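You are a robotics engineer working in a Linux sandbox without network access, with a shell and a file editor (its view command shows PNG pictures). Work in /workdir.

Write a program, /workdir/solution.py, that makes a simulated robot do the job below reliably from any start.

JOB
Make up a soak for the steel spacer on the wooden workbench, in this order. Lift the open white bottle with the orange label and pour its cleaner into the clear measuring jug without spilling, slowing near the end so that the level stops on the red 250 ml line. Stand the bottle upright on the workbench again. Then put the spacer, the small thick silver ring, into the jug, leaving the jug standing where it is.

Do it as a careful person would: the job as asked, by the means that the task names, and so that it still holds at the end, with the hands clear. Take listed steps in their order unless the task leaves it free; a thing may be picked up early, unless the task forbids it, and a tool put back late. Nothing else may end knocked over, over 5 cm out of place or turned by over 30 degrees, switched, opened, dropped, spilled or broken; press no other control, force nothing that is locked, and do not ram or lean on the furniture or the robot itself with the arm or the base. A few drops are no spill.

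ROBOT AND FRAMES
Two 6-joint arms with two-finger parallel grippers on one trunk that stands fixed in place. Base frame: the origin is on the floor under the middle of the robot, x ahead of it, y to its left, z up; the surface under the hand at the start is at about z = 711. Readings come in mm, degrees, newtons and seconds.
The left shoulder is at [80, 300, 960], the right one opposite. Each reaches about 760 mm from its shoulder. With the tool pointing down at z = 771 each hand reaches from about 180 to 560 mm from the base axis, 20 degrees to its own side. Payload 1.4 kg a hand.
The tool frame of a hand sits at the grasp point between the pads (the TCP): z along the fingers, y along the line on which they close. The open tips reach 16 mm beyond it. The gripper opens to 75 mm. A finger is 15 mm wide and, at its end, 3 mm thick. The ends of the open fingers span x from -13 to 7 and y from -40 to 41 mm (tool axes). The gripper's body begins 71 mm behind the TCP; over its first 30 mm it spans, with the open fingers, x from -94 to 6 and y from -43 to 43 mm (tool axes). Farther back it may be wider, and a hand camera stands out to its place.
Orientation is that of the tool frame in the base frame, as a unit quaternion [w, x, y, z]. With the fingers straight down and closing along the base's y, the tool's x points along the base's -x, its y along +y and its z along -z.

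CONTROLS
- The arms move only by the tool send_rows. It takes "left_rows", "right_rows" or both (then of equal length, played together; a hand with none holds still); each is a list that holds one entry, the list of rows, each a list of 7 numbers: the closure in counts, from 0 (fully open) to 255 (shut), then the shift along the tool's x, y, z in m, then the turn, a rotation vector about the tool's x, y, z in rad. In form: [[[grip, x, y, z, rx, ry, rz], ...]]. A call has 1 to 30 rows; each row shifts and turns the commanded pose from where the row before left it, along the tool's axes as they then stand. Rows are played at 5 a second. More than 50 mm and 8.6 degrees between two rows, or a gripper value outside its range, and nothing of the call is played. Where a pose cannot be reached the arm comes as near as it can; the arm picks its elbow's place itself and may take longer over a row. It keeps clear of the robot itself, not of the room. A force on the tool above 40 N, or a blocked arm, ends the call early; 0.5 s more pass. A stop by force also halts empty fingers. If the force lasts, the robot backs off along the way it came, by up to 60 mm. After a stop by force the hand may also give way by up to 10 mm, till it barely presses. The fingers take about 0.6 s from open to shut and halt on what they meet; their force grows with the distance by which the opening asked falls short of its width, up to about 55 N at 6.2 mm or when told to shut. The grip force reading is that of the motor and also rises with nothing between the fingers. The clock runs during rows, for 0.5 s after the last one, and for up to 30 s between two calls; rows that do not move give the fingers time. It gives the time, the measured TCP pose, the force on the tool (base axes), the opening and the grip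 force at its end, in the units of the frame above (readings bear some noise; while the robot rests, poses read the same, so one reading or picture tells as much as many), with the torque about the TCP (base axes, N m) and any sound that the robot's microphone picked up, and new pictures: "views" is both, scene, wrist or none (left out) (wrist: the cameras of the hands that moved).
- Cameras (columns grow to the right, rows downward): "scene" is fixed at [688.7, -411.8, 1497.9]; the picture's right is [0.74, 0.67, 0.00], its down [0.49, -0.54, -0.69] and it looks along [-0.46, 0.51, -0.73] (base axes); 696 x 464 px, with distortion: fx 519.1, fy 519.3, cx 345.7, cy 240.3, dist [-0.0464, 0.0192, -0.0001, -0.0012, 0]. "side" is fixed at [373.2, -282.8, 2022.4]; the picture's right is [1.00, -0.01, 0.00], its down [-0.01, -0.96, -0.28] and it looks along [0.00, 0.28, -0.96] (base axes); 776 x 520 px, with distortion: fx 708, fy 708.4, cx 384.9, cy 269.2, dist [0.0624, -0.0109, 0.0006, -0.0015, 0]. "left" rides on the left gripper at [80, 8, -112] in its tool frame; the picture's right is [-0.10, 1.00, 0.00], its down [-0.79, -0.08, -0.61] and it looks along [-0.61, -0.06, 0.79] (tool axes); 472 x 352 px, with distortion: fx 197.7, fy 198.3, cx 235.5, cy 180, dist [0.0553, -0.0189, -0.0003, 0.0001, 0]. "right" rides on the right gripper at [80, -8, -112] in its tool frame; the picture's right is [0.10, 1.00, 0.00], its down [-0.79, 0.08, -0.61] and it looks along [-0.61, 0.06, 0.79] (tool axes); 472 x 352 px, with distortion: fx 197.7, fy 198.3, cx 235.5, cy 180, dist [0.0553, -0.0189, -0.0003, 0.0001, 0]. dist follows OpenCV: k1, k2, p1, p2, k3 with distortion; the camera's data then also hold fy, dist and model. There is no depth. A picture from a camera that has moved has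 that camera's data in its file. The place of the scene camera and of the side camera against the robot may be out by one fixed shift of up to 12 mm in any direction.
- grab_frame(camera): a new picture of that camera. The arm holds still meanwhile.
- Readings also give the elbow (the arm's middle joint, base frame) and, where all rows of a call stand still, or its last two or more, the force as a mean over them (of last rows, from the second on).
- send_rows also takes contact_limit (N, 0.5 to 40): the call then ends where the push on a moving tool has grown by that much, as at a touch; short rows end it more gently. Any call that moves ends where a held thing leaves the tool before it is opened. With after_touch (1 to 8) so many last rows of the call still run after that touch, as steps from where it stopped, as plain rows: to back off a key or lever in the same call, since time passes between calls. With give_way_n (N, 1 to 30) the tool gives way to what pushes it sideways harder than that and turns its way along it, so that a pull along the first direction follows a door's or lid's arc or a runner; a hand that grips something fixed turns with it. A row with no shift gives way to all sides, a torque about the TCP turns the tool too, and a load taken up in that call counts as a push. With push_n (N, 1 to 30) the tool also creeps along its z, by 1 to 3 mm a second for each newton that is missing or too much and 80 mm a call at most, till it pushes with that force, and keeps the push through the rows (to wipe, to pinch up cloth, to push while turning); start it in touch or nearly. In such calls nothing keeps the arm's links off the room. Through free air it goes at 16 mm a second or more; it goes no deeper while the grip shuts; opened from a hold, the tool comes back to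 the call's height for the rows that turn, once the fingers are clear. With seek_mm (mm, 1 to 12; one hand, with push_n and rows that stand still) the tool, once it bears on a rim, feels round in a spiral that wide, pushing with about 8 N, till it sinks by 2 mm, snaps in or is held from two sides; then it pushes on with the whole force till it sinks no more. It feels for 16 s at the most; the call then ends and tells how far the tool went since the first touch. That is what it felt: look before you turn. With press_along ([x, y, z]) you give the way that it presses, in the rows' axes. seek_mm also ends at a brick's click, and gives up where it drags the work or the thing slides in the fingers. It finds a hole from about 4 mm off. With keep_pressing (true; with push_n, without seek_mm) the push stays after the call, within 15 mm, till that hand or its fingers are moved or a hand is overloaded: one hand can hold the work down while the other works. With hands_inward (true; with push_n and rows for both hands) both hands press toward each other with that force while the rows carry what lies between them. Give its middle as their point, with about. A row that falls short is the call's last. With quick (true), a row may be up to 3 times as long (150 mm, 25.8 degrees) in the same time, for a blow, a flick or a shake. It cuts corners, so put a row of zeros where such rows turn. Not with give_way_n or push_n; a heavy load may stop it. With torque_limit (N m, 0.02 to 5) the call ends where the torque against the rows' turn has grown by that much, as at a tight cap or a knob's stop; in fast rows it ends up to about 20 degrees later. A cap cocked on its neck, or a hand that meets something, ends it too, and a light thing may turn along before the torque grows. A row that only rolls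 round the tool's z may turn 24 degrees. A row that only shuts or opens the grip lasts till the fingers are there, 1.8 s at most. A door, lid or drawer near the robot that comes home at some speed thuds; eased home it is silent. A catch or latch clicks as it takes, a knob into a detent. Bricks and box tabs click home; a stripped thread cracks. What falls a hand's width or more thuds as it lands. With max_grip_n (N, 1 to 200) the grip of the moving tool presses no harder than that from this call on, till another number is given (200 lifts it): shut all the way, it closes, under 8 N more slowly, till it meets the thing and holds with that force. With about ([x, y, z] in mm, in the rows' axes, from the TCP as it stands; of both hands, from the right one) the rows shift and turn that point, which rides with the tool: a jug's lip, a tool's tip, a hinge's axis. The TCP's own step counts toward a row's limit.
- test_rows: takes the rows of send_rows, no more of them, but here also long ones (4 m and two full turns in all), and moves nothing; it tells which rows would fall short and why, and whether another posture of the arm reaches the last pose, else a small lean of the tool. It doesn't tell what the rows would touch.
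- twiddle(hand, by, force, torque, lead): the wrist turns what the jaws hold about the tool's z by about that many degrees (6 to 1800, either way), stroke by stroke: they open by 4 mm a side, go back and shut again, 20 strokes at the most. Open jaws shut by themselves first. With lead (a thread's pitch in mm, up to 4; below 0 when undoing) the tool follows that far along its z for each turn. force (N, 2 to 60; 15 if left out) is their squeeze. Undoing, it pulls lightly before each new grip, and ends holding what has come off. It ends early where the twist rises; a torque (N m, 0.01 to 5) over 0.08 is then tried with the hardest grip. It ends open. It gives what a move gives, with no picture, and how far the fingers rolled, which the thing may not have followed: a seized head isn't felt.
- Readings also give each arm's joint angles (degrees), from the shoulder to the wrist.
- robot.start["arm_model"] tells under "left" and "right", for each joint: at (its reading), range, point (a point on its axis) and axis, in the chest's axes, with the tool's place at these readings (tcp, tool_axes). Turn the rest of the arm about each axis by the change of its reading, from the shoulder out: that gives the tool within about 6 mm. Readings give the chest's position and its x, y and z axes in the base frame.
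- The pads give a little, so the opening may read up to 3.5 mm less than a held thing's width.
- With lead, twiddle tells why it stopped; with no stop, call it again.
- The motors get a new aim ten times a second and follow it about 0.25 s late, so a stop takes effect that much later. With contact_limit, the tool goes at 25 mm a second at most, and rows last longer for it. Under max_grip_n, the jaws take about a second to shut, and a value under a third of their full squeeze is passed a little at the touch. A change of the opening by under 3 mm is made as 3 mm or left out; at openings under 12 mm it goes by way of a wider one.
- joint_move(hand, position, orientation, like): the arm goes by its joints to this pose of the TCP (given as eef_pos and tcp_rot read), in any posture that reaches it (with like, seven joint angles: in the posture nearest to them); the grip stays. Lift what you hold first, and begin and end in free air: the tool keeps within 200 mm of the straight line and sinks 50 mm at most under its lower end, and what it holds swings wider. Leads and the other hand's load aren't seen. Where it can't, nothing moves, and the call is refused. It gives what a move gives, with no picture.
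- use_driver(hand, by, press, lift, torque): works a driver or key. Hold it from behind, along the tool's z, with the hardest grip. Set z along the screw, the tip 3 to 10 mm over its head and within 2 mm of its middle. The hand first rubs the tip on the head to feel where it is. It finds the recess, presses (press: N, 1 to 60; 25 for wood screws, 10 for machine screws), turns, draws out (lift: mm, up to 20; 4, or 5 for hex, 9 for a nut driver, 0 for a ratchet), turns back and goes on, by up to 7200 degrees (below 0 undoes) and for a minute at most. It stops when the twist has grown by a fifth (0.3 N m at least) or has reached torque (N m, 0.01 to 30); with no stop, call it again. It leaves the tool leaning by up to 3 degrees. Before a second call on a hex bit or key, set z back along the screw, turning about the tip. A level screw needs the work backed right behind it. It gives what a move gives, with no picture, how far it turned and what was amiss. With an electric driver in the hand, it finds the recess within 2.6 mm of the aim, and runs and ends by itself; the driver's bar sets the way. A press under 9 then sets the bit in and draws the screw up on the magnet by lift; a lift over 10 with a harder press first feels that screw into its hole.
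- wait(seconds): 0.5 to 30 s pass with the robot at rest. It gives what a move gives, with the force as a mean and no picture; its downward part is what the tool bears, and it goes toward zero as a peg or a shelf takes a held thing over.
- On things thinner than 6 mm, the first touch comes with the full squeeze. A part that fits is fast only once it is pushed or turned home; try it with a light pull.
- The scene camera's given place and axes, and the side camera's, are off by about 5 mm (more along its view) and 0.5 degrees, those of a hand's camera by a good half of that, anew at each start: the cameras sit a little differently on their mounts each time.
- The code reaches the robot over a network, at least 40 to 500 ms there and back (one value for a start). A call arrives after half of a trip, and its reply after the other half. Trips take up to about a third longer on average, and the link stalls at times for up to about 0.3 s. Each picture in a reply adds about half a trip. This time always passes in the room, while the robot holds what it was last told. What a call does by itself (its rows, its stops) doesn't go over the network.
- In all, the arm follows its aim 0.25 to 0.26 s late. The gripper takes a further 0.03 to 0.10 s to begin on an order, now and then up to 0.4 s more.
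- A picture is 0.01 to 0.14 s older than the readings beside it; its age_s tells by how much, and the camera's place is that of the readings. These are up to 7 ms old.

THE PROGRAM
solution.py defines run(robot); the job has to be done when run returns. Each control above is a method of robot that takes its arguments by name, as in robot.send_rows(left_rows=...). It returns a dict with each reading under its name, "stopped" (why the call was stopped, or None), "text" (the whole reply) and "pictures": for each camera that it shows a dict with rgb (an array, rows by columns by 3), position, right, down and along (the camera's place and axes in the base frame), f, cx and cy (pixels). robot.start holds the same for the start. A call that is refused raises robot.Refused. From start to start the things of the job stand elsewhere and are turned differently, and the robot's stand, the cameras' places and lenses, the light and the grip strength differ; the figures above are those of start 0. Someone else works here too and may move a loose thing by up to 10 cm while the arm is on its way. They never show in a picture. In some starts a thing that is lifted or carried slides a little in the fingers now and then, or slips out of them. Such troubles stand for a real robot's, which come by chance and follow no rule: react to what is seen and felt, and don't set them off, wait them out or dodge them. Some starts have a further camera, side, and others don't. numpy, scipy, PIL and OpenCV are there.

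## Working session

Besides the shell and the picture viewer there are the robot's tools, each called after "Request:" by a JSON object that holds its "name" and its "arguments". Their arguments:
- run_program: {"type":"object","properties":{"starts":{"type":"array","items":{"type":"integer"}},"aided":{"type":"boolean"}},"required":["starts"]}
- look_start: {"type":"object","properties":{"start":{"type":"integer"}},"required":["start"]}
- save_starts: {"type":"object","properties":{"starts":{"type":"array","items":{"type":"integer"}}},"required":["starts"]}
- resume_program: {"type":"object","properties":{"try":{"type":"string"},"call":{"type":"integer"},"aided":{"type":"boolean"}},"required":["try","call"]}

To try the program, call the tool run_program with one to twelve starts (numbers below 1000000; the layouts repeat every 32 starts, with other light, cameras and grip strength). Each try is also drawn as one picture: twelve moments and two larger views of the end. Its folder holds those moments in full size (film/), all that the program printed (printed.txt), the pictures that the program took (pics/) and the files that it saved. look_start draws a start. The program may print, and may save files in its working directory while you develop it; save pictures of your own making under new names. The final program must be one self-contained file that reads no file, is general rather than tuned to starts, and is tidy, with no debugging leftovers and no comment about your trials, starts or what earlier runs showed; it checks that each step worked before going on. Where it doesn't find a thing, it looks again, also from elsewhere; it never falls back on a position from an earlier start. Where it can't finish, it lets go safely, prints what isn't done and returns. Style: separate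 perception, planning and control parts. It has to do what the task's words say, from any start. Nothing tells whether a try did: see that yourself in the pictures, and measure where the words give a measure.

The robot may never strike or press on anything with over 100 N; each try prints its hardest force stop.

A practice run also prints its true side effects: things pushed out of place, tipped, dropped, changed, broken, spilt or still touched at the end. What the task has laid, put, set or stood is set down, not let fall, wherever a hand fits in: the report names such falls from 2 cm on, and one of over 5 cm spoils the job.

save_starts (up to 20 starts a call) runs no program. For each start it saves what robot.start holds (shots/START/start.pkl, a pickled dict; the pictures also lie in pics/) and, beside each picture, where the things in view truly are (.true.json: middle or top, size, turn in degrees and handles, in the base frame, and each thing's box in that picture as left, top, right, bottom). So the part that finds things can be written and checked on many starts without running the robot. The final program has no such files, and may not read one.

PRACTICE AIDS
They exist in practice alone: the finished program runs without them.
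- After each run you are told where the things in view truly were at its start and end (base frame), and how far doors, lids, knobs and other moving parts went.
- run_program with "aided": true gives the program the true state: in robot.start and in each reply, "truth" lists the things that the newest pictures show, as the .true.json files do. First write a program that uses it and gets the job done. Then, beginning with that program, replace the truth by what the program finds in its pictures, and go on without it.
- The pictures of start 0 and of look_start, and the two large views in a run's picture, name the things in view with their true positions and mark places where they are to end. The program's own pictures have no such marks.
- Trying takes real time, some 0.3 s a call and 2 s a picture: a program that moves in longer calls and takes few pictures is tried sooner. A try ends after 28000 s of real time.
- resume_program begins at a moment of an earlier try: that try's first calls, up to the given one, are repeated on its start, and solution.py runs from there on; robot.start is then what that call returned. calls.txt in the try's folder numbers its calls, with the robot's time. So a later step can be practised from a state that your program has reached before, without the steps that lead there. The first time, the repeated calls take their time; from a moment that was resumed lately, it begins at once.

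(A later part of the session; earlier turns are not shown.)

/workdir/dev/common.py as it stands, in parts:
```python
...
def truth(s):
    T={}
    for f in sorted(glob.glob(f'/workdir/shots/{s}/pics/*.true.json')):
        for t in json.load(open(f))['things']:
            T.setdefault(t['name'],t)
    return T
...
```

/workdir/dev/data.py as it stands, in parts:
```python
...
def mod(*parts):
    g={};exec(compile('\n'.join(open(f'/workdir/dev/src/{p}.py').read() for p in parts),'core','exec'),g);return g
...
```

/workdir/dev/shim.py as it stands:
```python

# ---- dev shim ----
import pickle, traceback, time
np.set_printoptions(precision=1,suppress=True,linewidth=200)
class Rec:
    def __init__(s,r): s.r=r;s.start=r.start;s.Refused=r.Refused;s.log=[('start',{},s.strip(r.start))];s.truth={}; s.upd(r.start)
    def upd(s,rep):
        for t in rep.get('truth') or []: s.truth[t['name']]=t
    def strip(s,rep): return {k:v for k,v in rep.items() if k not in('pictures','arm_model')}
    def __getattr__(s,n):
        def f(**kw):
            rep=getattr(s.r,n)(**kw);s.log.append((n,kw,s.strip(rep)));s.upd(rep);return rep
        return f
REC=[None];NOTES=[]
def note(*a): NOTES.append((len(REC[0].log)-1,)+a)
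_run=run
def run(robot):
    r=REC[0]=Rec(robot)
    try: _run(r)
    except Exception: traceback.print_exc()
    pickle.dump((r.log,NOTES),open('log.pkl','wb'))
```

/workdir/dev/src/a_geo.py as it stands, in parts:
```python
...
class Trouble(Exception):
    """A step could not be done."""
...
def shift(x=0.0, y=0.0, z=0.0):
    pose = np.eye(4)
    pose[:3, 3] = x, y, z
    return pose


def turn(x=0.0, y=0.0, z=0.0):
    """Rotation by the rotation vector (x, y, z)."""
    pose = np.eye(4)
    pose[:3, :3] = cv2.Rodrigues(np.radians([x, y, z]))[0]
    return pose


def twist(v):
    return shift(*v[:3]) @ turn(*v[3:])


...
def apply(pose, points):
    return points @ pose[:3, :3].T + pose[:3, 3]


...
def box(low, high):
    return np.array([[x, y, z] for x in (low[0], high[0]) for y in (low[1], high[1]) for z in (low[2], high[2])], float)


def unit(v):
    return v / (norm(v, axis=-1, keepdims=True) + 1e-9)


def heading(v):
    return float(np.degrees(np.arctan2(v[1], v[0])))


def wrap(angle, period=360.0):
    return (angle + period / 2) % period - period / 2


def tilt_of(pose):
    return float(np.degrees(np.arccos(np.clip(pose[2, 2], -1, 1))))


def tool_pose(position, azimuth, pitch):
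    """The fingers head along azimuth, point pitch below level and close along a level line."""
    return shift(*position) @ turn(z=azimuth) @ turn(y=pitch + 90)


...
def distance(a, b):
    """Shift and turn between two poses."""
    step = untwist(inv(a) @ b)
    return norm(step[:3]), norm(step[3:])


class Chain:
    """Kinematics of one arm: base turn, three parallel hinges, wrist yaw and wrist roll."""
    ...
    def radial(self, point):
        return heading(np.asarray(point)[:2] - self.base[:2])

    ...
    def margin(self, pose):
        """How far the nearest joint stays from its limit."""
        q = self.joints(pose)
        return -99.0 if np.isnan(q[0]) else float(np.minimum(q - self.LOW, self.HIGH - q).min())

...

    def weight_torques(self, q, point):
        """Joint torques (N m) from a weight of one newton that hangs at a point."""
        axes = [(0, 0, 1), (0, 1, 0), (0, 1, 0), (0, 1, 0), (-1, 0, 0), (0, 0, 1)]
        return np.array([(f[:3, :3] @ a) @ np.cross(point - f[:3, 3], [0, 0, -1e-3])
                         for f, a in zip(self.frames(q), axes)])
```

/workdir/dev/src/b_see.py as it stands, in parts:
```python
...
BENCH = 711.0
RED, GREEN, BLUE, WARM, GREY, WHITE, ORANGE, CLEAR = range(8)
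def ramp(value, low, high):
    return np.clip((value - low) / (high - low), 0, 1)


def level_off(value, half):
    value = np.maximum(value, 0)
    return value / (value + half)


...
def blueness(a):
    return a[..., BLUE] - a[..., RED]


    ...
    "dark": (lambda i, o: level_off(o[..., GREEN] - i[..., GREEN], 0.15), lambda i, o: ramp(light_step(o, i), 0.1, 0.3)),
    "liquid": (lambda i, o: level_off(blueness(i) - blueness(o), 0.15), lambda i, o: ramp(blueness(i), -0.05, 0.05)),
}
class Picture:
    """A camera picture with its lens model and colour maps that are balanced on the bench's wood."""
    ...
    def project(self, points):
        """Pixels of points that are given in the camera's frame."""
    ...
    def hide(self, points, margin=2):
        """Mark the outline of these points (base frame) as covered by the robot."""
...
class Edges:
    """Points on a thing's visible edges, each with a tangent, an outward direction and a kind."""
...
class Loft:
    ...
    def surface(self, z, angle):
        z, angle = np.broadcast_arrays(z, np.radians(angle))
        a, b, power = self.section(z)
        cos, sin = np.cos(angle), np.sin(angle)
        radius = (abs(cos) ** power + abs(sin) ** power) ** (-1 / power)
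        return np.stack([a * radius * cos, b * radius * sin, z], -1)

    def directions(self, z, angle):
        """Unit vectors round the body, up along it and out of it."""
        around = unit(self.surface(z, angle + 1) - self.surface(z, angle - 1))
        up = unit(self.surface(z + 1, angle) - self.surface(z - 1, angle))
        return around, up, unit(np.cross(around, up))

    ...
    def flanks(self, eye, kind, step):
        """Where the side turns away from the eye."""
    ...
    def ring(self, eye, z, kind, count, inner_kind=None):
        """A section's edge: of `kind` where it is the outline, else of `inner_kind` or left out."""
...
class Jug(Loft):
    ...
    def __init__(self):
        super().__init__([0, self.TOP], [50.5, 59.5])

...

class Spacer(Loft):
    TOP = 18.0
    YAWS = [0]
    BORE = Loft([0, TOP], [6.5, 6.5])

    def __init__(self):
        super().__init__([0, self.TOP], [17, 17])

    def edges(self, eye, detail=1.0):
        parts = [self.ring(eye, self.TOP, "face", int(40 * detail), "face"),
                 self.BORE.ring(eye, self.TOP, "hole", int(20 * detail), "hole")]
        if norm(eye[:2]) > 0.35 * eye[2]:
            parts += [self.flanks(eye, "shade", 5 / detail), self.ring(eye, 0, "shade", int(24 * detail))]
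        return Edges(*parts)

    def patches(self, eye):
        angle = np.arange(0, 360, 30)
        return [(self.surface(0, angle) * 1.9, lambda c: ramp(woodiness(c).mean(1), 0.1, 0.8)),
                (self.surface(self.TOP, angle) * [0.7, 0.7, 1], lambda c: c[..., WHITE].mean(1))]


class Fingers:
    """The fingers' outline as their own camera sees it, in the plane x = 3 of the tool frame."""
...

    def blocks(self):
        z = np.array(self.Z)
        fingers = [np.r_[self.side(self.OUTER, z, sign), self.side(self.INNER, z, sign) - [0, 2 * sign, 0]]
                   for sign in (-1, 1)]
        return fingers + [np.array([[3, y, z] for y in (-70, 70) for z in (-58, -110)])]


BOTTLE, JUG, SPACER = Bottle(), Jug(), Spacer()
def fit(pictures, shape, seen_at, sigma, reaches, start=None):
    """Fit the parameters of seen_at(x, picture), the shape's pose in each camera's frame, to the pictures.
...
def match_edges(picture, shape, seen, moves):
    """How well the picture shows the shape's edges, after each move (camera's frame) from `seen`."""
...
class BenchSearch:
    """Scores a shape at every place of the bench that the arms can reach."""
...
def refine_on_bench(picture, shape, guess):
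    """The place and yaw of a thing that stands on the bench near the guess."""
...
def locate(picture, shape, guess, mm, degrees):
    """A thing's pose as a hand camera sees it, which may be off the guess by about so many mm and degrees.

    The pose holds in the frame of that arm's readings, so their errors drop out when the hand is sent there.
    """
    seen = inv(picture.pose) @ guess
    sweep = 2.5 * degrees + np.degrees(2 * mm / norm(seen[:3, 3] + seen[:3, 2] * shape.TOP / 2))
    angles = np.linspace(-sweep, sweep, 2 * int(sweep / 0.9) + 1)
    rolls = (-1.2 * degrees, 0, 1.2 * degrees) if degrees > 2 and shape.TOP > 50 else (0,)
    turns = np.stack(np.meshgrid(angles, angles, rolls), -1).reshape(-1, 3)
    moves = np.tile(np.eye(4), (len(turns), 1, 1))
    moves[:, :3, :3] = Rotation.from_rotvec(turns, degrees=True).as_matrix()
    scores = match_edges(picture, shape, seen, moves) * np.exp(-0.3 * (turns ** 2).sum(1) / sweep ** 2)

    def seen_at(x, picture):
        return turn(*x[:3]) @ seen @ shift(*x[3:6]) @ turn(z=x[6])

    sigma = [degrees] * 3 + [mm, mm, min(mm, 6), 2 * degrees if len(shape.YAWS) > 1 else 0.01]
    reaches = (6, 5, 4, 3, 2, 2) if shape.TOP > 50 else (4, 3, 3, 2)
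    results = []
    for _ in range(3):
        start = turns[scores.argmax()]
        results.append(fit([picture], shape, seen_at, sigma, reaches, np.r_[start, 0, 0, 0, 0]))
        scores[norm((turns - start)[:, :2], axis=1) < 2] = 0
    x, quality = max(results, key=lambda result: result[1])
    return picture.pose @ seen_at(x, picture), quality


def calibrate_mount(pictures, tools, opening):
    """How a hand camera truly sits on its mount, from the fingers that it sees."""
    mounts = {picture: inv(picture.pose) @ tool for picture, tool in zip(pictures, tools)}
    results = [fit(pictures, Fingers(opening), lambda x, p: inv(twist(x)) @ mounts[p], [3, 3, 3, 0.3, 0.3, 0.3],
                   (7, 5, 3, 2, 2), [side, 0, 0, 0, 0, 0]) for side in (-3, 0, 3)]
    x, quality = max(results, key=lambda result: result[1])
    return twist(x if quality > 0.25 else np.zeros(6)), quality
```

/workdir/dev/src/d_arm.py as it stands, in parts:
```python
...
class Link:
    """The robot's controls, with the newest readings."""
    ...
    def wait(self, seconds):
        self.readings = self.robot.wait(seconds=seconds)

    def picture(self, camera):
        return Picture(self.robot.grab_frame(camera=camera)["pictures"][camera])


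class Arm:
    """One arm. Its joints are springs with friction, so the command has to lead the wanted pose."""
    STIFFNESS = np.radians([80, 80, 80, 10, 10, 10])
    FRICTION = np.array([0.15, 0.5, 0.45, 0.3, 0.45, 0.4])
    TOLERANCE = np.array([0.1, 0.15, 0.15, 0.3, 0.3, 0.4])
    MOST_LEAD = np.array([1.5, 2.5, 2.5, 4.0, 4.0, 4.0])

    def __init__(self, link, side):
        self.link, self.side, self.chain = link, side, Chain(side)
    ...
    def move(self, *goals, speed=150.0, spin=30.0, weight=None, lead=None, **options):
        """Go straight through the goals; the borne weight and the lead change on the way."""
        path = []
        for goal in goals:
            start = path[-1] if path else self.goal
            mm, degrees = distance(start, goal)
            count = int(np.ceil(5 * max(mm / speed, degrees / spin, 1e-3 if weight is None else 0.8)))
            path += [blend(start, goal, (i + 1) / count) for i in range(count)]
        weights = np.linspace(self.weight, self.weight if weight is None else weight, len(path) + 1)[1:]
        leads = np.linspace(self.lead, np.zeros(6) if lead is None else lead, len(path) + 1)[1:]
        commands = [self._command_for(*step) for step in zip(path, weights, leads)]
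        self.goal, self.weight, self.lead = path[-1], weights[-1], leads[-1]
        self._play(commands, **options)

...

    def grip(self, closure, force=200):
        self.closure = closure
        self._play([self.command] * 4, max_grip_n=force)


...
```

View /workdir/v/a.png

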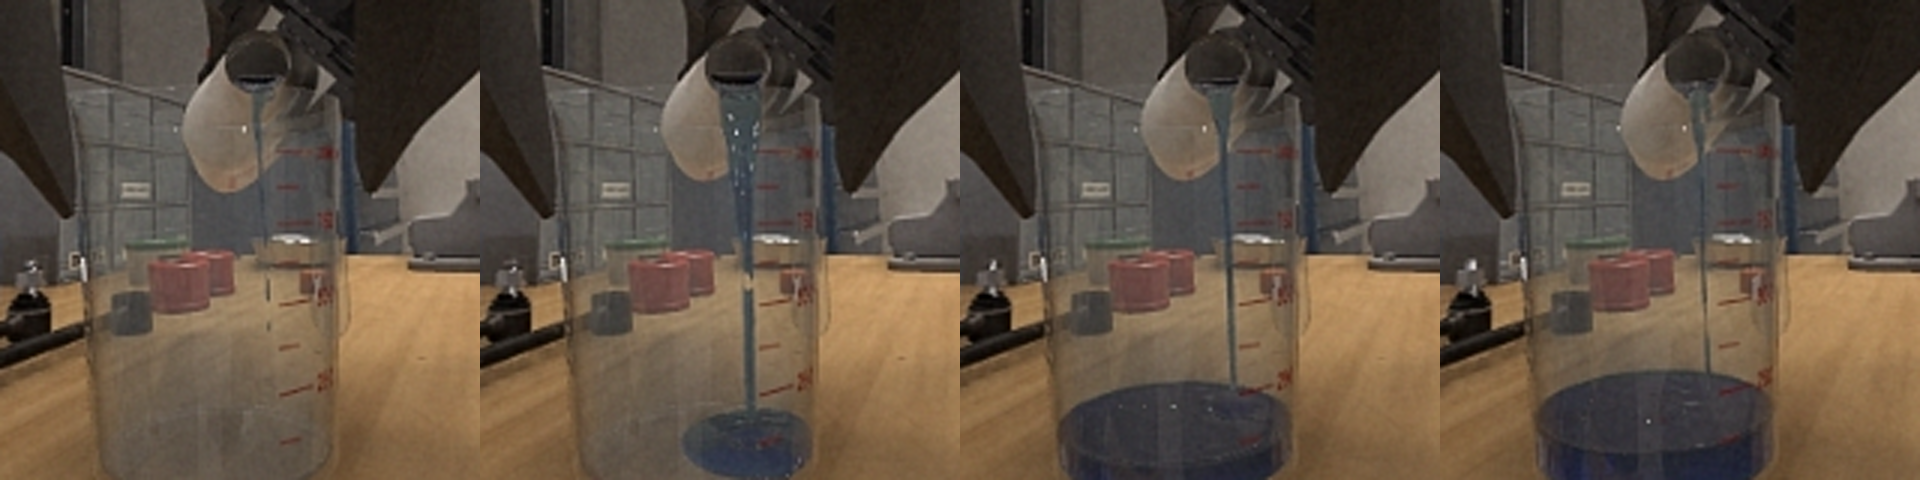

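```bash
cd /workdir/dev; python - <<'EOF'
s=open('src/b_see.py').read()
s=s.replace("super().__init__([0, self.TOP], [50.5, 59.5])","super().__init__([0, self.TOP], [47.5, 59.5])")
s=s.replace('''    "liquid": (lambda i, o: level_off(blueness(i) - blueness(o), 0.15), lambda i, o: ramp(blueness(i), -0.05, 0.05)),''',
'''    "liquid": (lambda i, o: level_off(o[..., RED] - i[..., RED], 0.1), lambda i, o: blueness(i)),''')
s=s.replace("    return a[..., BLUE] - a[..., RED]\n","    return ramp(a[..., WARM], 0.0, -0.15)\n")
s=s.replace('''class Spacer(Loft):''','''class Pool(Loft):
    """The liquid in the jug, up to a level above the bench."""
    FLOOR, RADIUS, FLARE = 4.0, 45.5, 0.08
    YAWS = [0]

    def __init__(self, level):
        self.TOP = level
        super().__init__([self.FLOOR, level], [self.RADIUS, self.RADIUS + self.FLARE * (level - self.FLOOR)])

    def edges(self, eye, detail=1.0):
        near = heading(eye) + np.linspace(-65, 65, int(50 * detail))
        return Edges(self.flanks(eye, "liquid", min(1.0 / detail, (self.TOP - self.FLOOR) / 2)),
                     self.ring(eye, self.FLOOR, "liquid", int(120 * detail)),
                     self.ring(eye, self.TOP, "liquid", int(80 * detail)),
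                     (self.surface(self.TOP, near), self.directions(self.TOP, near)[0], [0, 0, 1], "liquid"))

    def volume(self):
        low, high = self.a
        return np.pi * (self.TOP - self.FLOOR) * (low * low + low * high + high * high) / 3000


class Spacer(Loft):''')
s=s.replace('''    seen = inv(picture.pose) @ guess
    sweep''','''    seen = inv(picture.pose) @ guess
    sweep''')
s+='''

def locate_held(pictures, offsets, guess):
    """The carried bottle's pose from the fixed cameras, each of which sees things off by its offset."""
    shifts = 4.0 * (np.indices((15, 15, 11)).reshape(3, -1).T - [7, 7, 5])
    scores = np.zeros(len(shifts))
    for picture in pictures:
        moves = np.tile(np.eye(4), (len(shifts), 1, 1))
        moves[:, :3, 3] = shifts @ picture.pose[:3, :3]
        scores += match_edges(picture, BOTTLE, inv(picture.pose) @ offsets[picture] @ guess, moves)
    scores *= np.exp(-0.5 * ((shifts / [40, 40, 25]) ** 2).sum(1))
    grip = apply(guess, np.array([0, 0, 130.0]))

    def lies_at(x):
        return shift(*grip) @ twist(x) @ shift(*-grip) @ guess

    results = []
    for _ in range(4):
        start = shifts[scores.argmax()]
        results.append(fit(pictures, BOTTLE, lambda x, p: inv(p.pose) @ offsets[p] @ lies_at(x), [12, 12, 4, 3, 3, 3],
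                           (6, 4, 3, 2, 2), np.r_[start, 0, 0, 0]))
        scores[norm(shifts - start, axis=1) < 10] = 0
    x, quality = max(results, key=lambda result: result[1])
    return lies_at(x), quality


class Gauge:
    """Reads how much the jug holds, from a hand camera that rests beside it."""

    def __init__(self, picture, jug):
        self.seen = inv(picture.pose) @ jug
        self.level, self.locked = 0.0, False
        corners = picture.project(apply(self.seen, box([-65, -65, -12], [65, 65, 40])))
        low, high = np.clip([corners.min(0), corners.max(0)], 0, picture.size).astype(int)
        self.window = np.s_[low[1]:high[1], low[0]:high[0]]
        self.dry = picture.maps[self.window]
        self.pixel_area = (self.seen[2, 3] / picture.focal[0]) ** 2

    def wet_area(self, picture):
        """Square millimetres of the view that have turned from wood to liquid."""
        now = picture.maps[self.window]
        wet = (blueness(now) > 0.5) & (self.dry[..., WARM] > 0.1) & (now[..., RED] < 0.75 * self.dry[..., RED])
        return cv2.morphologyEx(wet.astype(np.uint8), cv2.MORPH_OPEN, np.ones((3, 3))).sum() * self.pixel_area

    def _fit(self, picture, level, start, reaches):
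        pool = Pool(level)

        def seen_at(x, _=None):
            stretch = np.diag([1, 1, 1 + x[6] / (level - pool.FLOOR), 1])
            return turn(*x[:3]) @ self.seen @ shift(*x[3:6]) @ shift(z=pool.FLOOR) @ stretch @ shift(z=-pool.FLOOR)

        x, quality = fit([picture], pool, seen_at, [3, 3, 3, 15, 15, 8, 5], reaches, np.r_[start, 0])
        return x[:6], max(level + x[6], pool.FLOOR + 2), quality

    def _search(self, picture):
        """Rough poses and levels that may suit the pool."""
        angles = np.linspace(-7, 7, 19)
        turns = np.stack(np.meshgrid(angles, angles, [0]), -1).reshape(-1, 3)
        moves = np.tile(np.eye(4), (len(turns), 1, 1))
        moves[:, :3, :3] = Rotation.from_rotvec(turns, degrees=True).as_matrix()
        tries = []
        for away in (-20, 0, 20):
            offset = away * unit(self.seen[:3, 3]) @ self.seen[:3, :3]
            for level in range(8, 60, 4):
                scores = match_edges(picture, Pool(level), self.seen @ shift(*offset), moves)
                tries.append((scores.max(), np.r_[turns[scores.argmax()], offset], level))
        return [(start, level) for _, start, level in sorted(tries, key=lambda t: -t[0])[:3]]

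    def read(self, picture, rise=0.0):
        """The level above the bench, or None where no whole pool shows."""
        for starts in ([(self.place, self.level + rise)] if self.locked else [], None):
            results = []
            for place, level in self._search(picture) if starts is None else starts:
                for reaches in ((5, 3), (2, 2)):
                    place, level, quality = self._fit(picture, level, place, reaches)
                results.append((quality, place, level))
            if results:
                self.quality, place, level = max(results, key=lambda result: result[0])
                if self.quality > 0.35 and level > Pool.FLOOR + 3:
                    self.place, self.level, self.locked = place, level, True
                    return level
        return None
'''
open('src/b_see.py','w').write(s)
s=open('src/a_geo.py').read()
a=s.index('    def blocks(self');b=s.index('    def weight_torques')
s=s[:a]+'''    @staticmethod
    def hand_blocks(opening):
        """The corners of blocks that hold the hand's body, its camera and its fingers, in the tool frame."""
        half = opening / 2
        fingers = [np.r_[box([-8, side * half, 16], [7, side * (half + 4), 0]),
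                         box([-70, side * half, -55], [7, side * (half + 26), -55])] for side in (-1, 1)]
        return [box([-95, -45, -115], [8, 45, -68]), box([0, -22, -130], [98, 22, -95])] + fingers

    def blocks(self, pose, opening):
        """The corners of blocks that hold the whole arm."""
        frames = self.frames(self.joints(pose))
        links = [apply(frames[i], box([-48, -42, -40], [48, 42, length + 35]))
                 for i, length in ((1, self.UPPER), (2, self.FORE), (3, self.WRIST), (4, 30))]
        return links + [apply(pose, corners) for corners in self.hand_blocks(opening)]

'''+s[b:]
open('src/a_geo.py','w').write(s)
s=open('src/d_arm.py').read()
a=s.index('    def picture(self, camera)');b=s.index('class Arm')
s=s[:a]+'''    def frame(self, camera):
        return self.robot.grab_frame(camera=camera)["pictures"][camera]


'''+s[b:]
open('src/d_arm.py','w').write(s)
EOF
cat > src/c_plan.py <<'EOF'

# ======================================================================================
# Planning
# ======================================================================================

OPEN = 75.0
SAFE_HEIGHT = BENCH + 300
BODY_GRIP = tool_pose([-4, 0, 128], 0, 28)
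BODY_APPROACH = ((85, 35), (65, 10), (42, 0), (20, 0), (0, 0))
NECK_HEIGHT = 226.0


def hand_points(opening):
    """Points all over the hand, in the tool frame."""
    return np.concatenate([np.linspace(block[:, None], block[None], 5).reshape(-1, 3)
                           for block in Chain.hand_blocks(opening)])


def clearance(points, thing, radius, height):
    """How far points stay from an upright cylinder round a thing."""
    out = norm(points[:, :2] - thing[:2, 3], axis=1) - radius
    up = points[:, 2] - BENCH - height
    return float(np.where((out > 0) & (up > 0), np.hypot(out, up), np.maximum(out, up)).min())


def jug_clearance(points, jug):
    """The clearance from the jug, where its handle counts for less since it is on one side only."""
    return min(clearance(points, jug, 62, JUG.TOP), 20 + 0.5 * clearance(points, jug, JUG.HANDLE_REACH, 135))


def steepest(chain, position, azimuth, pitch):
    """The tool pose at a position that points down as nearly at this pitch as the joints allow."""
    poses = [tool_pose(position, azimuth, p) for p in np.arange(pitch, 19, -2.0)]
    return next((pose for pose in poses if chain.margin(pose) >= 0), max(poses, key=chain.margin))


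def look_pose(chain, index=0):
    """Poses high over the bench: the first is out of the fixed cameras' way, the others give new views."""
    x, y, azimuth = ((310, 420, 25), (340, 190, 45), (430, 330, 55), (330, 300, -10))[index]
    side = np.sign(chain.base[1])
    return steepest(chain, [x, side * y, SAFE_HEIGHT + 10], -side * azimuth, 62)


def body_grip_value(chain, bottle, azimuth, jug):
    """How much room the joints and the hand have for taking the bottle from this azimuth."""
    stand = shift(*bottle[:3, 3]) @ turn(z=azimuth)
    poses = [stand @ shift(-back, 0, up) @ BODY_GRIP for back, up in BODY_APPROACH + ((0, 70),)]
    room = min(jug_clearance(apply(pose, hand_points(OPEN)), jug) for pose in poses[::2])
    return min(min(chain.margin(pose) for pose in poses), room - 25)


def plan_bottle_grip(chain, bottle, jug):
    """The azimuth for the grip, and by how much the bottle has to be turned for it."""
    azimuths = chain.radial(bottle[:3, 3]) + np.arange(15, 70, 4)
    values = [min(body_grip_value(chain, bottle, azimuth, jug), 25) for azimuth in azimuths]
    best = azimuths[np.argmax(np.convolve(values, [1, 2, 1], "same"))]
    as_it_stands = best + wrap(heading(bottle[:, 0]) - best, 180)
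    if as_it_stands > 5 and body_grip_value(chain, bottle, as_it_stands, jug) >= min(4, max(values) - 7):
        return as_it_stands, 0.0
    return best, best - as_it_stands


def plan_neck_grip(chain, bottle, angle):
    """The tool pose, in the bottle's frame, from which it can be turned by this angle."""
    neck = bottle[:3, 3] + [0, 0, NECK_HEIGHT]

    def room(azimuth, pitch):
        return min(chain.margin(tool_pose(neck + [0, 0, up], azimuth + a, pitch)) for a in (0, angle) for up in (0, 60))

    options = [(chain.radial(neck) - angle / 2 + off, pitch) for pitch in (55, 48, 40) for off in (0, -10, 10)]
    azimuth, pitch = max(options, key=lambda option: min(room(*option), 8))
    return inv(bottle) @ tool_pose(neck, azimuth, pitch)


def plan_watch(chain, jug):
    """The pose from which a hand camera sees the jug's side."""
    def pose(azimuth):
        return shift(*jug[:2, 3]) @ turn(z=azimuth) @ tool_pose([-145, 0, BENCH + 100], 0, 28)

    def value(azimuth):
        return min(chain.margin(pose(azimuth)), chain.margin(shift(z=130) @ pose(azimuth)), 8) - 0.1 * abs(azimuth + 75)

    return pose(max(range(-110, 11, 5), key=value))


class PourPath:
    """The bottle's poses from where it stands to over the jug, and as it tips there."""
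    SKEW, AIM_TILT, MOST_TILT = 50.0, 42.0, 118.0
    LIP = shift(16.5 * np.cos(np.radians(SKEW)), 16.5 * np.sin(np.radians(SKEW)), BOTTLE.TOP)
    GAP, CLUTTER = 24.0, BENCH + 76

    def __init__(self, chain, stand, jug):
        self.stand, self.jug = stand, jug
        body = BOTTLE.surface(np.linspace(0, BOTTLE.TOP, 30)[:, None], np.arange(0, 360, 15)).reshape(-1, 3)
        self.points = np.r_[body, apply(BODY_GRIP, hand_points(60))]

        def value(direction):
            self.direction = direction
            room = min(chain.margin(self.at(tilt) @ BODY_GRIP) for tilt in (10, 25, 42, 60, 80, 100, 112))
            return min(room, 20) - 0.1 * abs(direction - 105)

        self.direction = max(range(60, 151, 10), key=value)

    def at(self, tilt):
        """The bottle's pose at a tilt: as low as its clearance from the jug and the things on the bench allows."""
        share = min(tilt / self.AIM_TILT, 1.0)
        first = self.jug[:3, 3] - (self.stand @ self.LIP)[:3, 3]
        bearing = self.direction + (1 - share) * wrap(heading(first) - self.direction)
        back = (1 - share) * norm(first[:2]) + share * np.interp(tilt, [self.AIM_TILT, 65], [22, 10])
        skew = share * self.SKEW + (1 - share) * wrap(self.direction - heading(self.stand[:, 0]))
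        pose = (shift(*self.jug[:2, 3]) @ turn(z=bearing) @ shift(-back) @ turn(z=self.direction - bearing)
                @ turn(y=tilt) @ turn(z=-skew) @ inv(self.LIP))
        points = apply(pose, self.points)
        out = norm(points[:, :2] - self.jug[:2, 3], axis=1)
        floor = BENCH + self.GAP + np.maximum(JUG.TOP - 3 * np.maximum(out - 80, 0), 133 - 3 * np.maximum(out - 110, 0))
        return shift(z=(np.maximum(floor, self.CLUTTER) - points[:, 2]).max()) @ pose

    def between(self, start, end):
        return [self.at(tilt) for tilt in np.linspace(start, end, 2 + int(abs(end - start) / 6))[1:]]


class Dosing:
    """Chooses tilt steps so that the flow slows as the level nears the line."""
    TARGET = 250.0
    TILTS, YIELDS = [45, 55, 65, 72, 78, 95, 105], [4, 8, 14, 24, 35, 35, 15]

    @classmethod
    def yield_at(cls, tilt):
        """Millilitres that one degree more lets out."""
        return float(np.interp(tilt, cls.TILTS, cls.YIELDS))

    @classmethod
    def dry_step(cls, tilt):
        return float(np.clip(45 / cls.yield_at(tilt + 5), 1.2, 4))

    @classmethod
    def step(cls, tilt, volume, flow, period):
        wanted = np.clip((cls.TARGET - volume - 2 * flow * period) / 5, 2.5, 16)
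        head = 20 * (np.sqrt(wanted) - np.sqrt(max(flow, 0)))
        return float(np.clip((wanted * period + 0.6 * head) / cls.yield_at(tilt), -1.0 if flow > 2 * wanted + 4 else 0, 1.2))


def plan_spacer_grip(chain, spacer, jug, bottle, opening):
    """The tool pose on the spacer that keeps the hand and the joints clear."""
    points = hand_points(opening)

    def pose(option):
        return tool_pose(spacer[:3, 3] + [0, 0, 21], chain.radial(spacer[:3, 3]) + option[0], option[1])

    def value(option):
        joints = min(chain.margin(shift(z=up) @ pose(option)) for up in (0, 100))
        room = min(jug_clearance(apply(pose(option), points), jug), clearance(apply(pose(option), points), bottle, 50, 250))
        return min(room, 40) + 3 * min(joints, 3) - 0.05 * abs(option[0]) - 0.2 * abs(option[1] - 70)

    return pose(max(((azimuth, pitch) for azimuth in range(-80, 81, 10) for pitch in (70, 62, 54)), key=value))


def plan_release(chain, jug):
    """The lowest tool pose inside the jug, in the jug's frame, at which the hand stays off the rim."""
    return inv(jug) @ tool_pose(jug[:3, 3] + [0, 0, 94], chain.radial(jug[:3, 3]), 64)
EOF
cat > src/e_job.py <<'EOF'


class Eyes:
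    """Takes pictures with the robot's own parts masked, and finds things in them."""

    def __init__(self, link, arms):
        self.link, self.arms = link, arms
        self.mounts = {arm.side: np.eye(4) for arm in arms}
        self.first = {arm.side: (link.readings["pictures"][arm.side], arm.pose) for arm in arms}

    def calibrate(self):
        for arm in self.arms:
            frames, tools = zip(self.first[arm.side], (self.link.frame(arm.side), arm.pose))
            self.mounts[arm.side] = calibrate_mount([Picture(frame, False) for frame in frames], tools, arm.opening)[0]

    def picture(self, camera):
        picture = Picture(self.link.frame(camera), camera not in self.mounts)
        picture.pose = picture.pose @ self.mounts.get(camera, np.eye(4))
        for arm in self.arms:
            own = [apply(arm.pose, block) for block in Fingers(arm.opening).blocks()]
            for block in own if arm.side == camera else arm.chain.blocks(arm.pose, arm.opening):
                picture.hide(block)
        return picture

    def overview(self):
        return [self.picture(camera) for camera in self.link.fixed_cameras]

    def find(self, shape, name, free_arms, pictures=None):
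        """A thing's pose on the bench; where it does not stand out, the free hands look too, from pose to pose."""
        pictures = list(pictures or self.overview())
        maps = []
        for index in range(5):
            maps += [BenchSearch.scores(picture, shape) for picture in pictures[len(maps):]]
            pose, sure = BenchSearch.best(pictures, shape, maps)
            if sure or index == 4:
                break
            for arm in free_arms:
                arm.travel(look_pose(arm.chain, index))
                pictures.append(self.picture(arm.side))
                arm.travel(look_pose(arm.chain))
        note("find", name, pose, sure, index)
        if pose is None:
            raise Trouble(f"the {name} is nowhere to be seen")
        return pose

    def close_look(self, arm, shape, guess, first, name):
        """A thing's pose as the arm's readings place it. The first look allows for all of their error."""
        picture = self.picture(arm.side)
        guesses = [guess, guess @ turn(z=180)] if first and shape is BOTTLE else [guess]
        pose, quality = max((locate(picture, shape, g, *((12, 3) if first else (4, 1.5))) for g in guesses),
                            key=lambda result: result[1])
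        note("look", name, picture.pose, pose, quality)
        if quality < 0.22:
            raise Trouble(f"the {name} is not where it was")
        return pose


class Job:
    def __init__(self, robot):
        self.link = Link(robot)
        self.left, self.right = Arm(self.link, "left"), Arm(self.link, "right")
        self.eyes = Eyes(self.link, (self.left, self.right))

    def run(self):
        for arm in (self.right, self.left):
            arm.travel(look_pose(arm.chain))
        self.eyes.calibrate()
        pictures = self.eyes.overview()
        self.jug = self.eyes.find(JUG, "jug", self.eyes.arms, pictures)
        self.bottle = self.eyes.find(BOTTLE, "bottle", self.eyes.arms, pictures)
        for _ in range(3):
            azimuth, angle = plan_bottle_grip(self.right.chain, self.bottle, self.jug)
            note("plan", azimuth, angle)
            if not angle:
                break
            self.turn_bottle(angle)
            self.bottle = self.eyes.find(BOTTLE, "bottle", self.eyes.arms)
        self.grip_bottle(azimuth)
        self.pour()
        self.stand_bottle()
        self.left.travel(look_pose(self.left.chain))
        self.take_spacer()
        self.sink_spacer()

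    def turn_bottle(self, angle):
        """Turn the bottle on the bench by its neck, so that its flat sides suit the hand."""
        arm, bottle = self.right, self.bottle
        grip = plan_neck_grip(arm.chain, bottle, angle)
        planned = bottle
        arm.travel(bottle @ shift(z=25) @ grip @ shift(z=-70))
        for index, back in enumerate((35, 0)):
            bottle = self.eyes.close_look(arm, BOTTLE, bottle, index == 0, "bottle")
            aligned = bottle @ turn(z=wrap(heading(planned[:, 0]) - heading(bottle[:, 0])))
            arm.place(aligned @ grip @ shift(z=-back))
        arm.grip(255, force=25)
        note("neck", arm.opening)
        self.eyes.picture("right")
        arm.move(*[aligned @ turn(z=a) @ grip for a in np.linspace(0, angle, 7)[1:]], spin=20)
        self.eyes.picture("right")
        arm.relax()
        arm.grip(0)
        arm.move(shift(z=25) @ arm.goal @ shift(z=-70))
        arm.travel(look_pose(arm.chain))

    def grip_bottle(self, azimuth):
        arm, bottle = self.right, self.bottle

        def facing(bottle):
            """The bottle's frame, turned half round if need be so that its x heads along the azimuth."""
            return bottle @ turn(z=180 * (abs(wrap(heading(bottle[:, 0]) - azimuth)) > 90))

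        back, up = BODY_APPROACH[0]
        arm.travel(facing(bottle) @ shift(-back, 0, up) @ BODY_GRIP)
        for index, (back, up) in enumerate(BODY_APPROACH[1:]):
            bottle = self.eyes.close_look(arm, BOTTLE, bottle, index == 0, "bottle")
            arm.place(facing(bottle) @ shift(-back, 0, up) @ BODY_GRIP)
        arm.grip(255)
        note("body", arm.opening)
        bottle = self.eyes.close_look(arm, BOTTLE, bottle, False, "bottle")
        self.label_turn = inv(facing(bottle)) @ bottle
        self.held = inv(arm.pose) @ facing(bottle)
        self.stand_read = facing(bottle)
        self.stand = facing(self.bottle)
        self.misreading = self.stand_read @ inv(self.stand)
        arm.weight_at = apply(self.held, np.array([0, 0, 75.0]))

    def tool_for(self, bottle):
        return self.misreading @ bottle @ inv(self.held)

    def aim(self, path, tilt):
        """Bring the bottle's mouth over the jug as the fixed cameras see the two."""
        arm = self.right
        for _ in range(3):
            pictures = self.eyes.overview()
            offsets = {}
            for picture in pictures:
                seen, quality = refine_on_bench(picture, JUG, self.jug)
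                offsets[picture] = shift(*(seen - self.jug)[:2, 3]) if quality > 0.15 else np.eye(4)
                note("offset", offsets[picture], quality)
            guess = inv(self.misreading) @ arm.pose @ self.held
            bottle, quality = locate_held(pictures, offsets, guess @ self.label_turn)
            note("held", bottle, quality, guess @ self.label_turn, list(offsets.values()))
            bottle = bottle @ self.label_turn
            if quality > 0.2:
                self.misreading = arm.pose @ self.held @ inv(bottle)
            miss = norm((bottle @ path.LIP - path.at(tilt) @ path.LIP)[:3, 3])
            arm.place(self.tool_for(path.at(tilt)), rounds=2, within=3)
            if miss < 10:
                break

    def pour(self):
        arm = self.right
        self.jug = self.eyes.find(JUG, "jug", [self.left])
        self.left.travel(plan_watch(self.left.chain, self.jug))
        picture = self.eyes.picture("left")
        seen, quality = locate(picture, JUG, self.jug, 12, 3)
        note("look", "jug", picture.pose, seen, quality)
        path = self.path = PourPath(arm.chain, self.stand, self.jug)
        arm.move(self.tool_for(shift(z=12) @ self.stand), weight=6.0, speed=15)
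        arm.move(self.tool_for(path.at(0)), speed=60)
        arm.weigh()
        note("weight", arm.weight)
        tilt = path.AIM_TILT
        arm.move(*map(self.tool_for, path.between(0, tilt)), speed=70, spin=12)
        arm.weigh()
        note("weight", arm.weight)
        self.aim(path, tilt)
        gauge = Gauge(self.eyes.picture("left"), seen)
        full, volume, flow, then, checked = arm.weight, 0.0, 0.0, self.link.readings["clock"], False
        while tilt < path.MOST_TILT:
            picture = self.eyes.picture("left")
            now = self.link.readings["clock"]
            period, then = max(now - then, 0.7), now
            area = gauge.wet_area(picture)
            level = gauge.read(picture, flow * period / 7) if area > 1500 else None
            if level is not None:
                flow, volume = (Pool(level).volume() - volume) / period, Pool(level).volume()
                note("gauge", gauge.seen, gauge.place, level, gauge.quality)
            note("pour", now, tilt, tilt_of(inv(self.misreading) @ arm.pose @ self.held), area, level, volume, flow)
            if volume + flow * period > Dosing.TARGET:
                break
            if area < 100 and tilt > 62 and not checked:
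                self.aim(path, tilt)
                checked = True
            tilt += Dosing.step(tilt, volume, flow, period) if level else Dosing.dry_step(tilt) * (1 if area < 100 else 0.4)
            arm.move(self.tool_for(path.at(tilt)), spin=6, weight=full - volume * 0.0098, lead=arm.lead)
        arm.move(*map(self.tool_for, path.between(tilt, tilt - 14)), spin=25)
        for _ in range(2):
            self.link.wait(1)
            level = gauge.read(self.eyes.picture("left"))
            note("gauge", gauge.seen, gauge.place, level, gauge.quality)
        self.eyes.overview()
        arm.move(*map(self.tool_for, path.between(tilt - 14, path.AIM_TILT)), speed=70, spin=15)
        self.misreading = self.stand_read @ inv(self.stand)
        arm.move(*map(self.tool_for, path.between(path.AIM_TILT, 0)), speed=70, spin=15)

    def stand_bottle(self):
        arm = self.right
        arm.weigh()
        note("weight", arm.weight)
        arm.place(self.tool_for(shift(z=20) @ self.stand), rounds=2, within=3)
        arm.move(self.tool_for(shift(z=-2) @ self.stand), speed=15)
        arm.move(self.tool_for(shift(z=-2) @ self.stand), weight=0.0)
        arm.relax()
        self.eyes.picture("right")
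        arm.grip(0)
        stand = arm.pose @ inv(BODY_GRIP)
        arm.place(stand @ shift(-40, 0, 10) @ BODY_GRIP, rounds=1)
        arm.move(stand @ shift(-85, 0, 40) @ BODY_GRIP)
        arm.travel(look_pose(arm.chain))

    def take_spacer(self):
        arm = self.left
        spacer = self.eyes.find(SPACER, "spacer", [arm])
        grip = inv(spacer) @ plan_spacer_grip(arm.chain, spacer, self.jug, self.bottle, 62)
        arm.closure = 45
        arm.travel(spacer @ shift(z=110) @ grip)
        for index, up in enumerate((55, 22, 0)):
            spacer = self.eyes.close_look(arm, SPACER, spacer, index == 0, "spacer")
            arm.place(spacer @ shift(z=up) @ grip)
        arm.grip(255)
        note("spacer", arm.opening)
        arm.move(shift(z=40) @ arm.goal, speed=60)
        self.eyes.picture("left")

    def sink_spacer(self):
        arm, jug = self.left, self.jug
        release = plan_release(arm.chain, jug)
        arm.travel(jug @ shift(z=120) @ release, BENCH + 215)
        for index, up in enumerate((85, 0)):
            jug = self.eyes.close_look(arm, JUG, jug, index == 0, "jug")
            arm.place(jug @ shift(z=up) @ release)
        self.eyes.picture("left")
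        arm.grip(105)
        arm.move(jug @ shift(z=110) @ release, speed=60)
        self.eyes.picture("left")
        arm.closure = 0
        arm.travel(plan_watch(arm.chain, self.jug), BENCH + 215)
        self.eyes.picture("left")
        arm.travel(look_pose(arm.chain))


def run(robot):
    Job(robot).run()
EOF
python - <<'EOF'
s=open('src/d_arm.py').read()
s=s.replace("max(mm / speed, degrees / spin, 1e-3 if weight is None else 0.8)","max(mm / speed, degrees / spin, 1e-3 + 0.25 * change)")
s=s.replace("        path = []\n        for goal in goals:","        path, change = [], 0 if weight is None else abs(weight - self.weight)\n        for goal in goals:")
s=s.replace('''    def grip(self''','''    def travel(self, goal, height=SAFE_HEIGHT):
        """Go up, across at a safe height and down to the goal."""
        def over(pose):
            fingers = pose[:3, 2]
            azimuth, pitch = heading(np.cross(pose[:3, 1], [0, 0, 1])), np.degrees(np.arcsin(-fingers[2]))
            return [steepest(self.chain, [*pose[:2, 3], z], azimuth, pitch, z - pose[2, 3])
                    for z in np.arange(height, pose[2, 3] + 10, -45.0)[::-1]]

        if distance(self.goal, goal) > (1, 1):
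            self.move(*over(self.goal), *over(goal)[::-1], goal)

    def weigh(self):
        """Take the borne weight from how far the joints sag."""
        q = self.chain.joints(self.goal)
        sag = self.sag(q) / self.FRICTION
        left = np.nan_to_num(self.chain.joints(self.pose) - q - self.lead) / self.FRICTION
        self.move(self.goal, weight=float(np.clip(self.weight + sag @ left / (sag @ sag), 0, 12)))

    def relax(self):
        """Take the strain out of the joints, so that nothing springs when the fingers open."""
        self.move(self.pose, weight=0.0, speed=30, spin=10)

    def grip(self''')
open('src/d_arm.py','w').write(s)
s=open('src/c_plan.py').read()
a=s.index('def steepest');b=s.index('def look_pose')
s=s[:a]+'''def steepest(chain, position, azimuth, pitch, leeway=100.0):
    """The tool pose at a position that is as near to this pitch as the joints allow."""
    pitches = sorted(np.arange(pitch - 2 * int(leeway / 4), pitch + leeway / 8, 2.0), key=lambda p: abs(p - pitch))
    poses = [tool_pose(position, azimuth, p) for p in pitches]
    return next((pose for pose in poses if chain.margin(pose) >= 0), max(poses, key=chain.margin))


'''+s[b:]
open('src/c_plan.py','w').write(s)
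EOF
cat > build.sh <<'EOF'
#!/bin/bash
cd /workdir/dev; cat src/a_geo.py src/b_see.py src/c_plan.py src/d_arm.py src/e_job.py shim.py > ../solution.py; python -c "import ast;ast.parse(open('../solution.py').read())"
EOF
chmod +x build.sh; ./build.sh
cat > t11.py <<'EOF'
from data import *;G=mod('a_geo','b_see','c_plan');globals().update(G);import time
R=Chain('right');L=Chain('left')
print([[round(c.margin(look_pose(c,i))) for i in range(4)] for c in(R,L)])
for s in range(32):
    P=poses(truth(s));t=time.time();az,an=plan_bottle_grip(R,P['bottle'],P['jug']);st=shift(*P['bottle'][:3,3])@turn(z=az)
    g=plan_neck_grip(R,P['bottle'],an);pp=PourPath(R,st,P['jug']);w=plan_watch(L,P['jug']);sg=plan_spacer_grip(L,P['spacer'],P['jug'],P['bottle'],62)
    print(s,'az %.0f turn %.0f val %.0f'%(az,an,body_grip_value(R,P['bottle'],az,P['jug'])),'neck m %.0f'%min(R.margin(P['bottle']@turn(z=a)@g) for a in(0,an)),'| pour',pp.direction,'m %.0f'%min(R.margin(pp.at(t)@BODY_GRIP) for t in range(0,115,5)),[int((pp.at(t)@pp.LIP)[2,3]) for t in(0,20,42,60,75,90,105)],'| watch %.0f m %.0f'%(heading(w[:,2]),L.margin(w)),'| sp az %.0f p %.0f cl %.0f m %.0f'%(heading(sg[:,2]),np.degrees(np.arcsin(-sg[2,2])),jug_clearance(apply(sg,hand_points(62)),P['jug']),L.margin(sg)),'rel m %.0f'%L.margin(shift(z=120)@P['jug']@plan_release(L,P['jug'])),round(time.time()-t,1))
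EOF
python t11.py
```

```text
[[11, 21, 6, 22], [11, 21, 6, 22]]
0 az 69 turn -80 val 20 neck m 43 | pour 110 m 17 [1056, 1014, 1001, 950, 923, 902, 888] | watch -75 m 23 | sp az -71 p 54 cl 18 m 50 rel m 37 0.2
1 az 71 turn -61 val 18 neck m 43 | pour 120 m 21 [1020, 1014, 1001, 950, 923, 902, 888] | watch -75 m 19 | sp az -40 p 70 cl 34 m 52 rel m 40 0.2
2 az 58 turn 88 val 24 neck m 39 | pour 110 m 21 [1020, 1013, 1001, 950, 923, 902, 888] | watch -75 m 22 | sp az -38 p 70 cl 42 m 36 rel m 28 0.2
3 az 56 turn -54 val 18 neck m 43 | pour 100 m 18 [1020, 1014, 1001, 950, 923, 902, 888] | watch -75 m 29 | sp az -10 p 70 cl 34 m 55 rel m -99 0.2
4 az 44 turn 0 val 7 neck m 49 | pour 120 m 21 [1020, 1012, 1001, 950, 923, 902, 888] | watch -75 m 18 | sp az 2 p 70 cl 45 m 63 rel m 39 0.2
5 az 41 turn 48 val 25 neck m 49 | pour 110 m 20 [1020, 1013, 1001, 950, 923, 902, 888] | watch -75 m 23 | sp az -7 p 70 cl 55 m 59 rel m 23 0.2
6 az 50 turn 0 val 22 neck m 53 | pour 110 m 21 [1020, 1013, 1001, 950, 923, 902, 888] | watch -75 m 22 | sp az 4 p 70 cl 93 m 49 rel m 25 0.2
7 az 47 turn 80 val 20 neck m 43 | pour 120 m 18 [1020, 1012, 1001, 950, 923, 902, 888] | watch -75 m 20 | sp az -67 p 54 cl 24 m 36 rel m 38 0.2
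8 az 59 turn -79 val 26 neck m 41 | pour 110 m 19 [1020, 1013, 1001, 950, 923, 902, 888] | watch -75 m 19 | sp az -50 p 54 cl 43 m 38 rel m 29 0.2
9 az 48 turn -16 val 9 neck m 33 | pour 110 m 17 [1020, 1013, 1001, 950, 923, 902, 888] | watch -75 m 21 | sp az -70 p 54 cl 21 m 41 rel m 36 0.2
10 az 86 turn -73 val 18 neck m 37 | pour 110 m 19 [1101, 1029, 1001, 950, 923, 902, 888] | watch -75 m 19 | sp az 1 p 70 cl 57 m 54 rel m 32 0.2
11 az 59 turn 21 val 18 neck m 42 | pour 110 m 21 [1026, 1014, 1001, 950, 923, 902, 888] | watch -75 m 27 | sp az 4 p 70 cl 39 m 49 rel m 31 0.2
12 az 73 turn -26 val 19 neck m 48 | pour 110 m 18 [1055, 1014, 1001, 950, 923, 902, 888] | watch -75 m 23 | sp az -80 p 54 cl 32 m 45 rel m 36 0.2
13 az 66 turn -36 val 18 neck m 43 | pour 120 m 20 [1020, 1013, 1001, 950, 923, 902, 888] | watch -75 m 20 | sp az -62 p 54 cl 24 m 21 rel m 41 0.2
14 az 55 turn 74 val 14 neck m 44 | pour 100 m 18 [1093, 1020, 1001, 950, 923, 902, 888] | watch -75 m 34 | sp az 14 p 70 cl 41 m 52 rel m 18 0.2
15 az 53 turn -62 val 18 neck m 46 | pour 110 m 21 [1020, 1013, 1001, 950, 923, 902, 888] | watch -75 m 27 | sp az -7 p 70 cl 74 m 64 rel m 31 0.2
16 az 47 turn -51 val 18 neck m 41 | pour 110 m 21 [1020, 1013, 1001, 950, 923, 902, 888] | watch -75 m 29 | sp az 2 p 70 cl 114 m 58 rel m 29 0.2
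17 az 71 turn 0 val 6 neck m 35 | pour 110 m 20 [1020, 1014, 1001, 950, 923, 902, 888] | watch -75 m 26 | sp az -10 p 70 cl 40 m 35 rel m 32 0.2
18 az 48 turn 81 val 26 neck m 40 | pour 110 m 21 [1020, 1013, 1001, 950, 923, 902, 888] | watch -75 m 22 | sp az 1 p 70 cl 80 m 46 rel m 24 0.2
19 az 67 turn -83 val 21 neck m 42 | pour 110 m 21 [1046, 1014, 1001, 950, 923, 902, 888] | watch -75 m 24 | sp az -98 p 54 cl 19 m 24 rel m 29 0.2
20 az 43 turn 51 val 21 neck m 49 | pour 110 m 21 [1020, 1013, 1001, 950, 923, 902, 888] | watch -75 m 27 | sp az -32 p 54 cl 41 m 20 rel m 30 0.2
21 az 56 turn -57 val 20 neck m 48 | pour 110 m 18 [1020, 1013, 1001, 950, 923, 902, 888] | watch -75 m 20 | sp az -22 p 70 cl 15 m 56 rel m 35 0.2
22 az 69 turn 84 val 18 neck m 41 | pour 120 m 19 [1020, 1014, 1001, 950, 923, 902, 888] | watch -75 m 17 | sp az -69 p 54 cl 18 m 39 rel m 42 0.2
23 az 50 turn 60 val 18 neck m 44 | pour 120 m 21 [1020, 1013, 1001, 950, 923, 902, 888] | watch -75 m 21 | sp az -10 p 70 cl 40 m 40 rel m 40 0.2
24 az 57 turn 81 val 18 neck m 42 | pour 110 m 18 [1020, 1013, 1001, 950, 923, 902, 888] | watch -75 m 27 | sp az -93 p 54 cl 16 m 32 rel m 24 0.2
25 az 66 turn 64 val 11 neck m 46 | pour 110 m 20 [1101, 1027, 1001, 950, 923, 902, 888] | watch -75 m 22 | sp az -5 p 70 cl 107 m 26 rel m 32 0.2
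26 az 51 turn 0 val 15 neck m 40 | pour 110 m 21 [1020, 1013, 1001, 950, 923, 902, 888] | watch -75 m 28 | sp az -14 p 70 cl 53 m 63 rel m 31 0.2
27 az 46 turn 89 val 21 neck m 40 | pour 110 m 19 [1020, 1013, 1001, 950, 923, 902, 888] | watch -75 m 22 | sp az -2 p 70 cl 41 m 40 rel m 34 0.2
28 az 42 turn 0 val 13 neck m 52 | pour 110 m 17 [1020, 1013, 1001, 950, 923, 902, 888] | watch -75 m 20 | sp az -5 p 70 cl 40 m 61 rel m 36 0.2
29 az 55 turn -67 val 18 neck m 46 | pour 110 m 20 [1020, 1013, 1001, 950, 923, 902, 888] | watch -75 m 28 | sp az -7 p 70 cl 79 m 64 rel m 32 0.2
30 az 67 turn 35 val 21 neck m 52 | pour 110 m 21 [1020, 1014, 1001, 950, 923, 902, 888] | watch -75 m 22 | sp az -93 p 54 cl 32 m 23 rel m 29 0.2
31 az 52 turn -89 val 25 neck m 38 | pour 110 m 21 [1020, 1013, 1001, 950, 923, 902, 888] | watch -75 m 20 | sp az -4 p 70 cl 48 m 57 rel m 27 0.2
```

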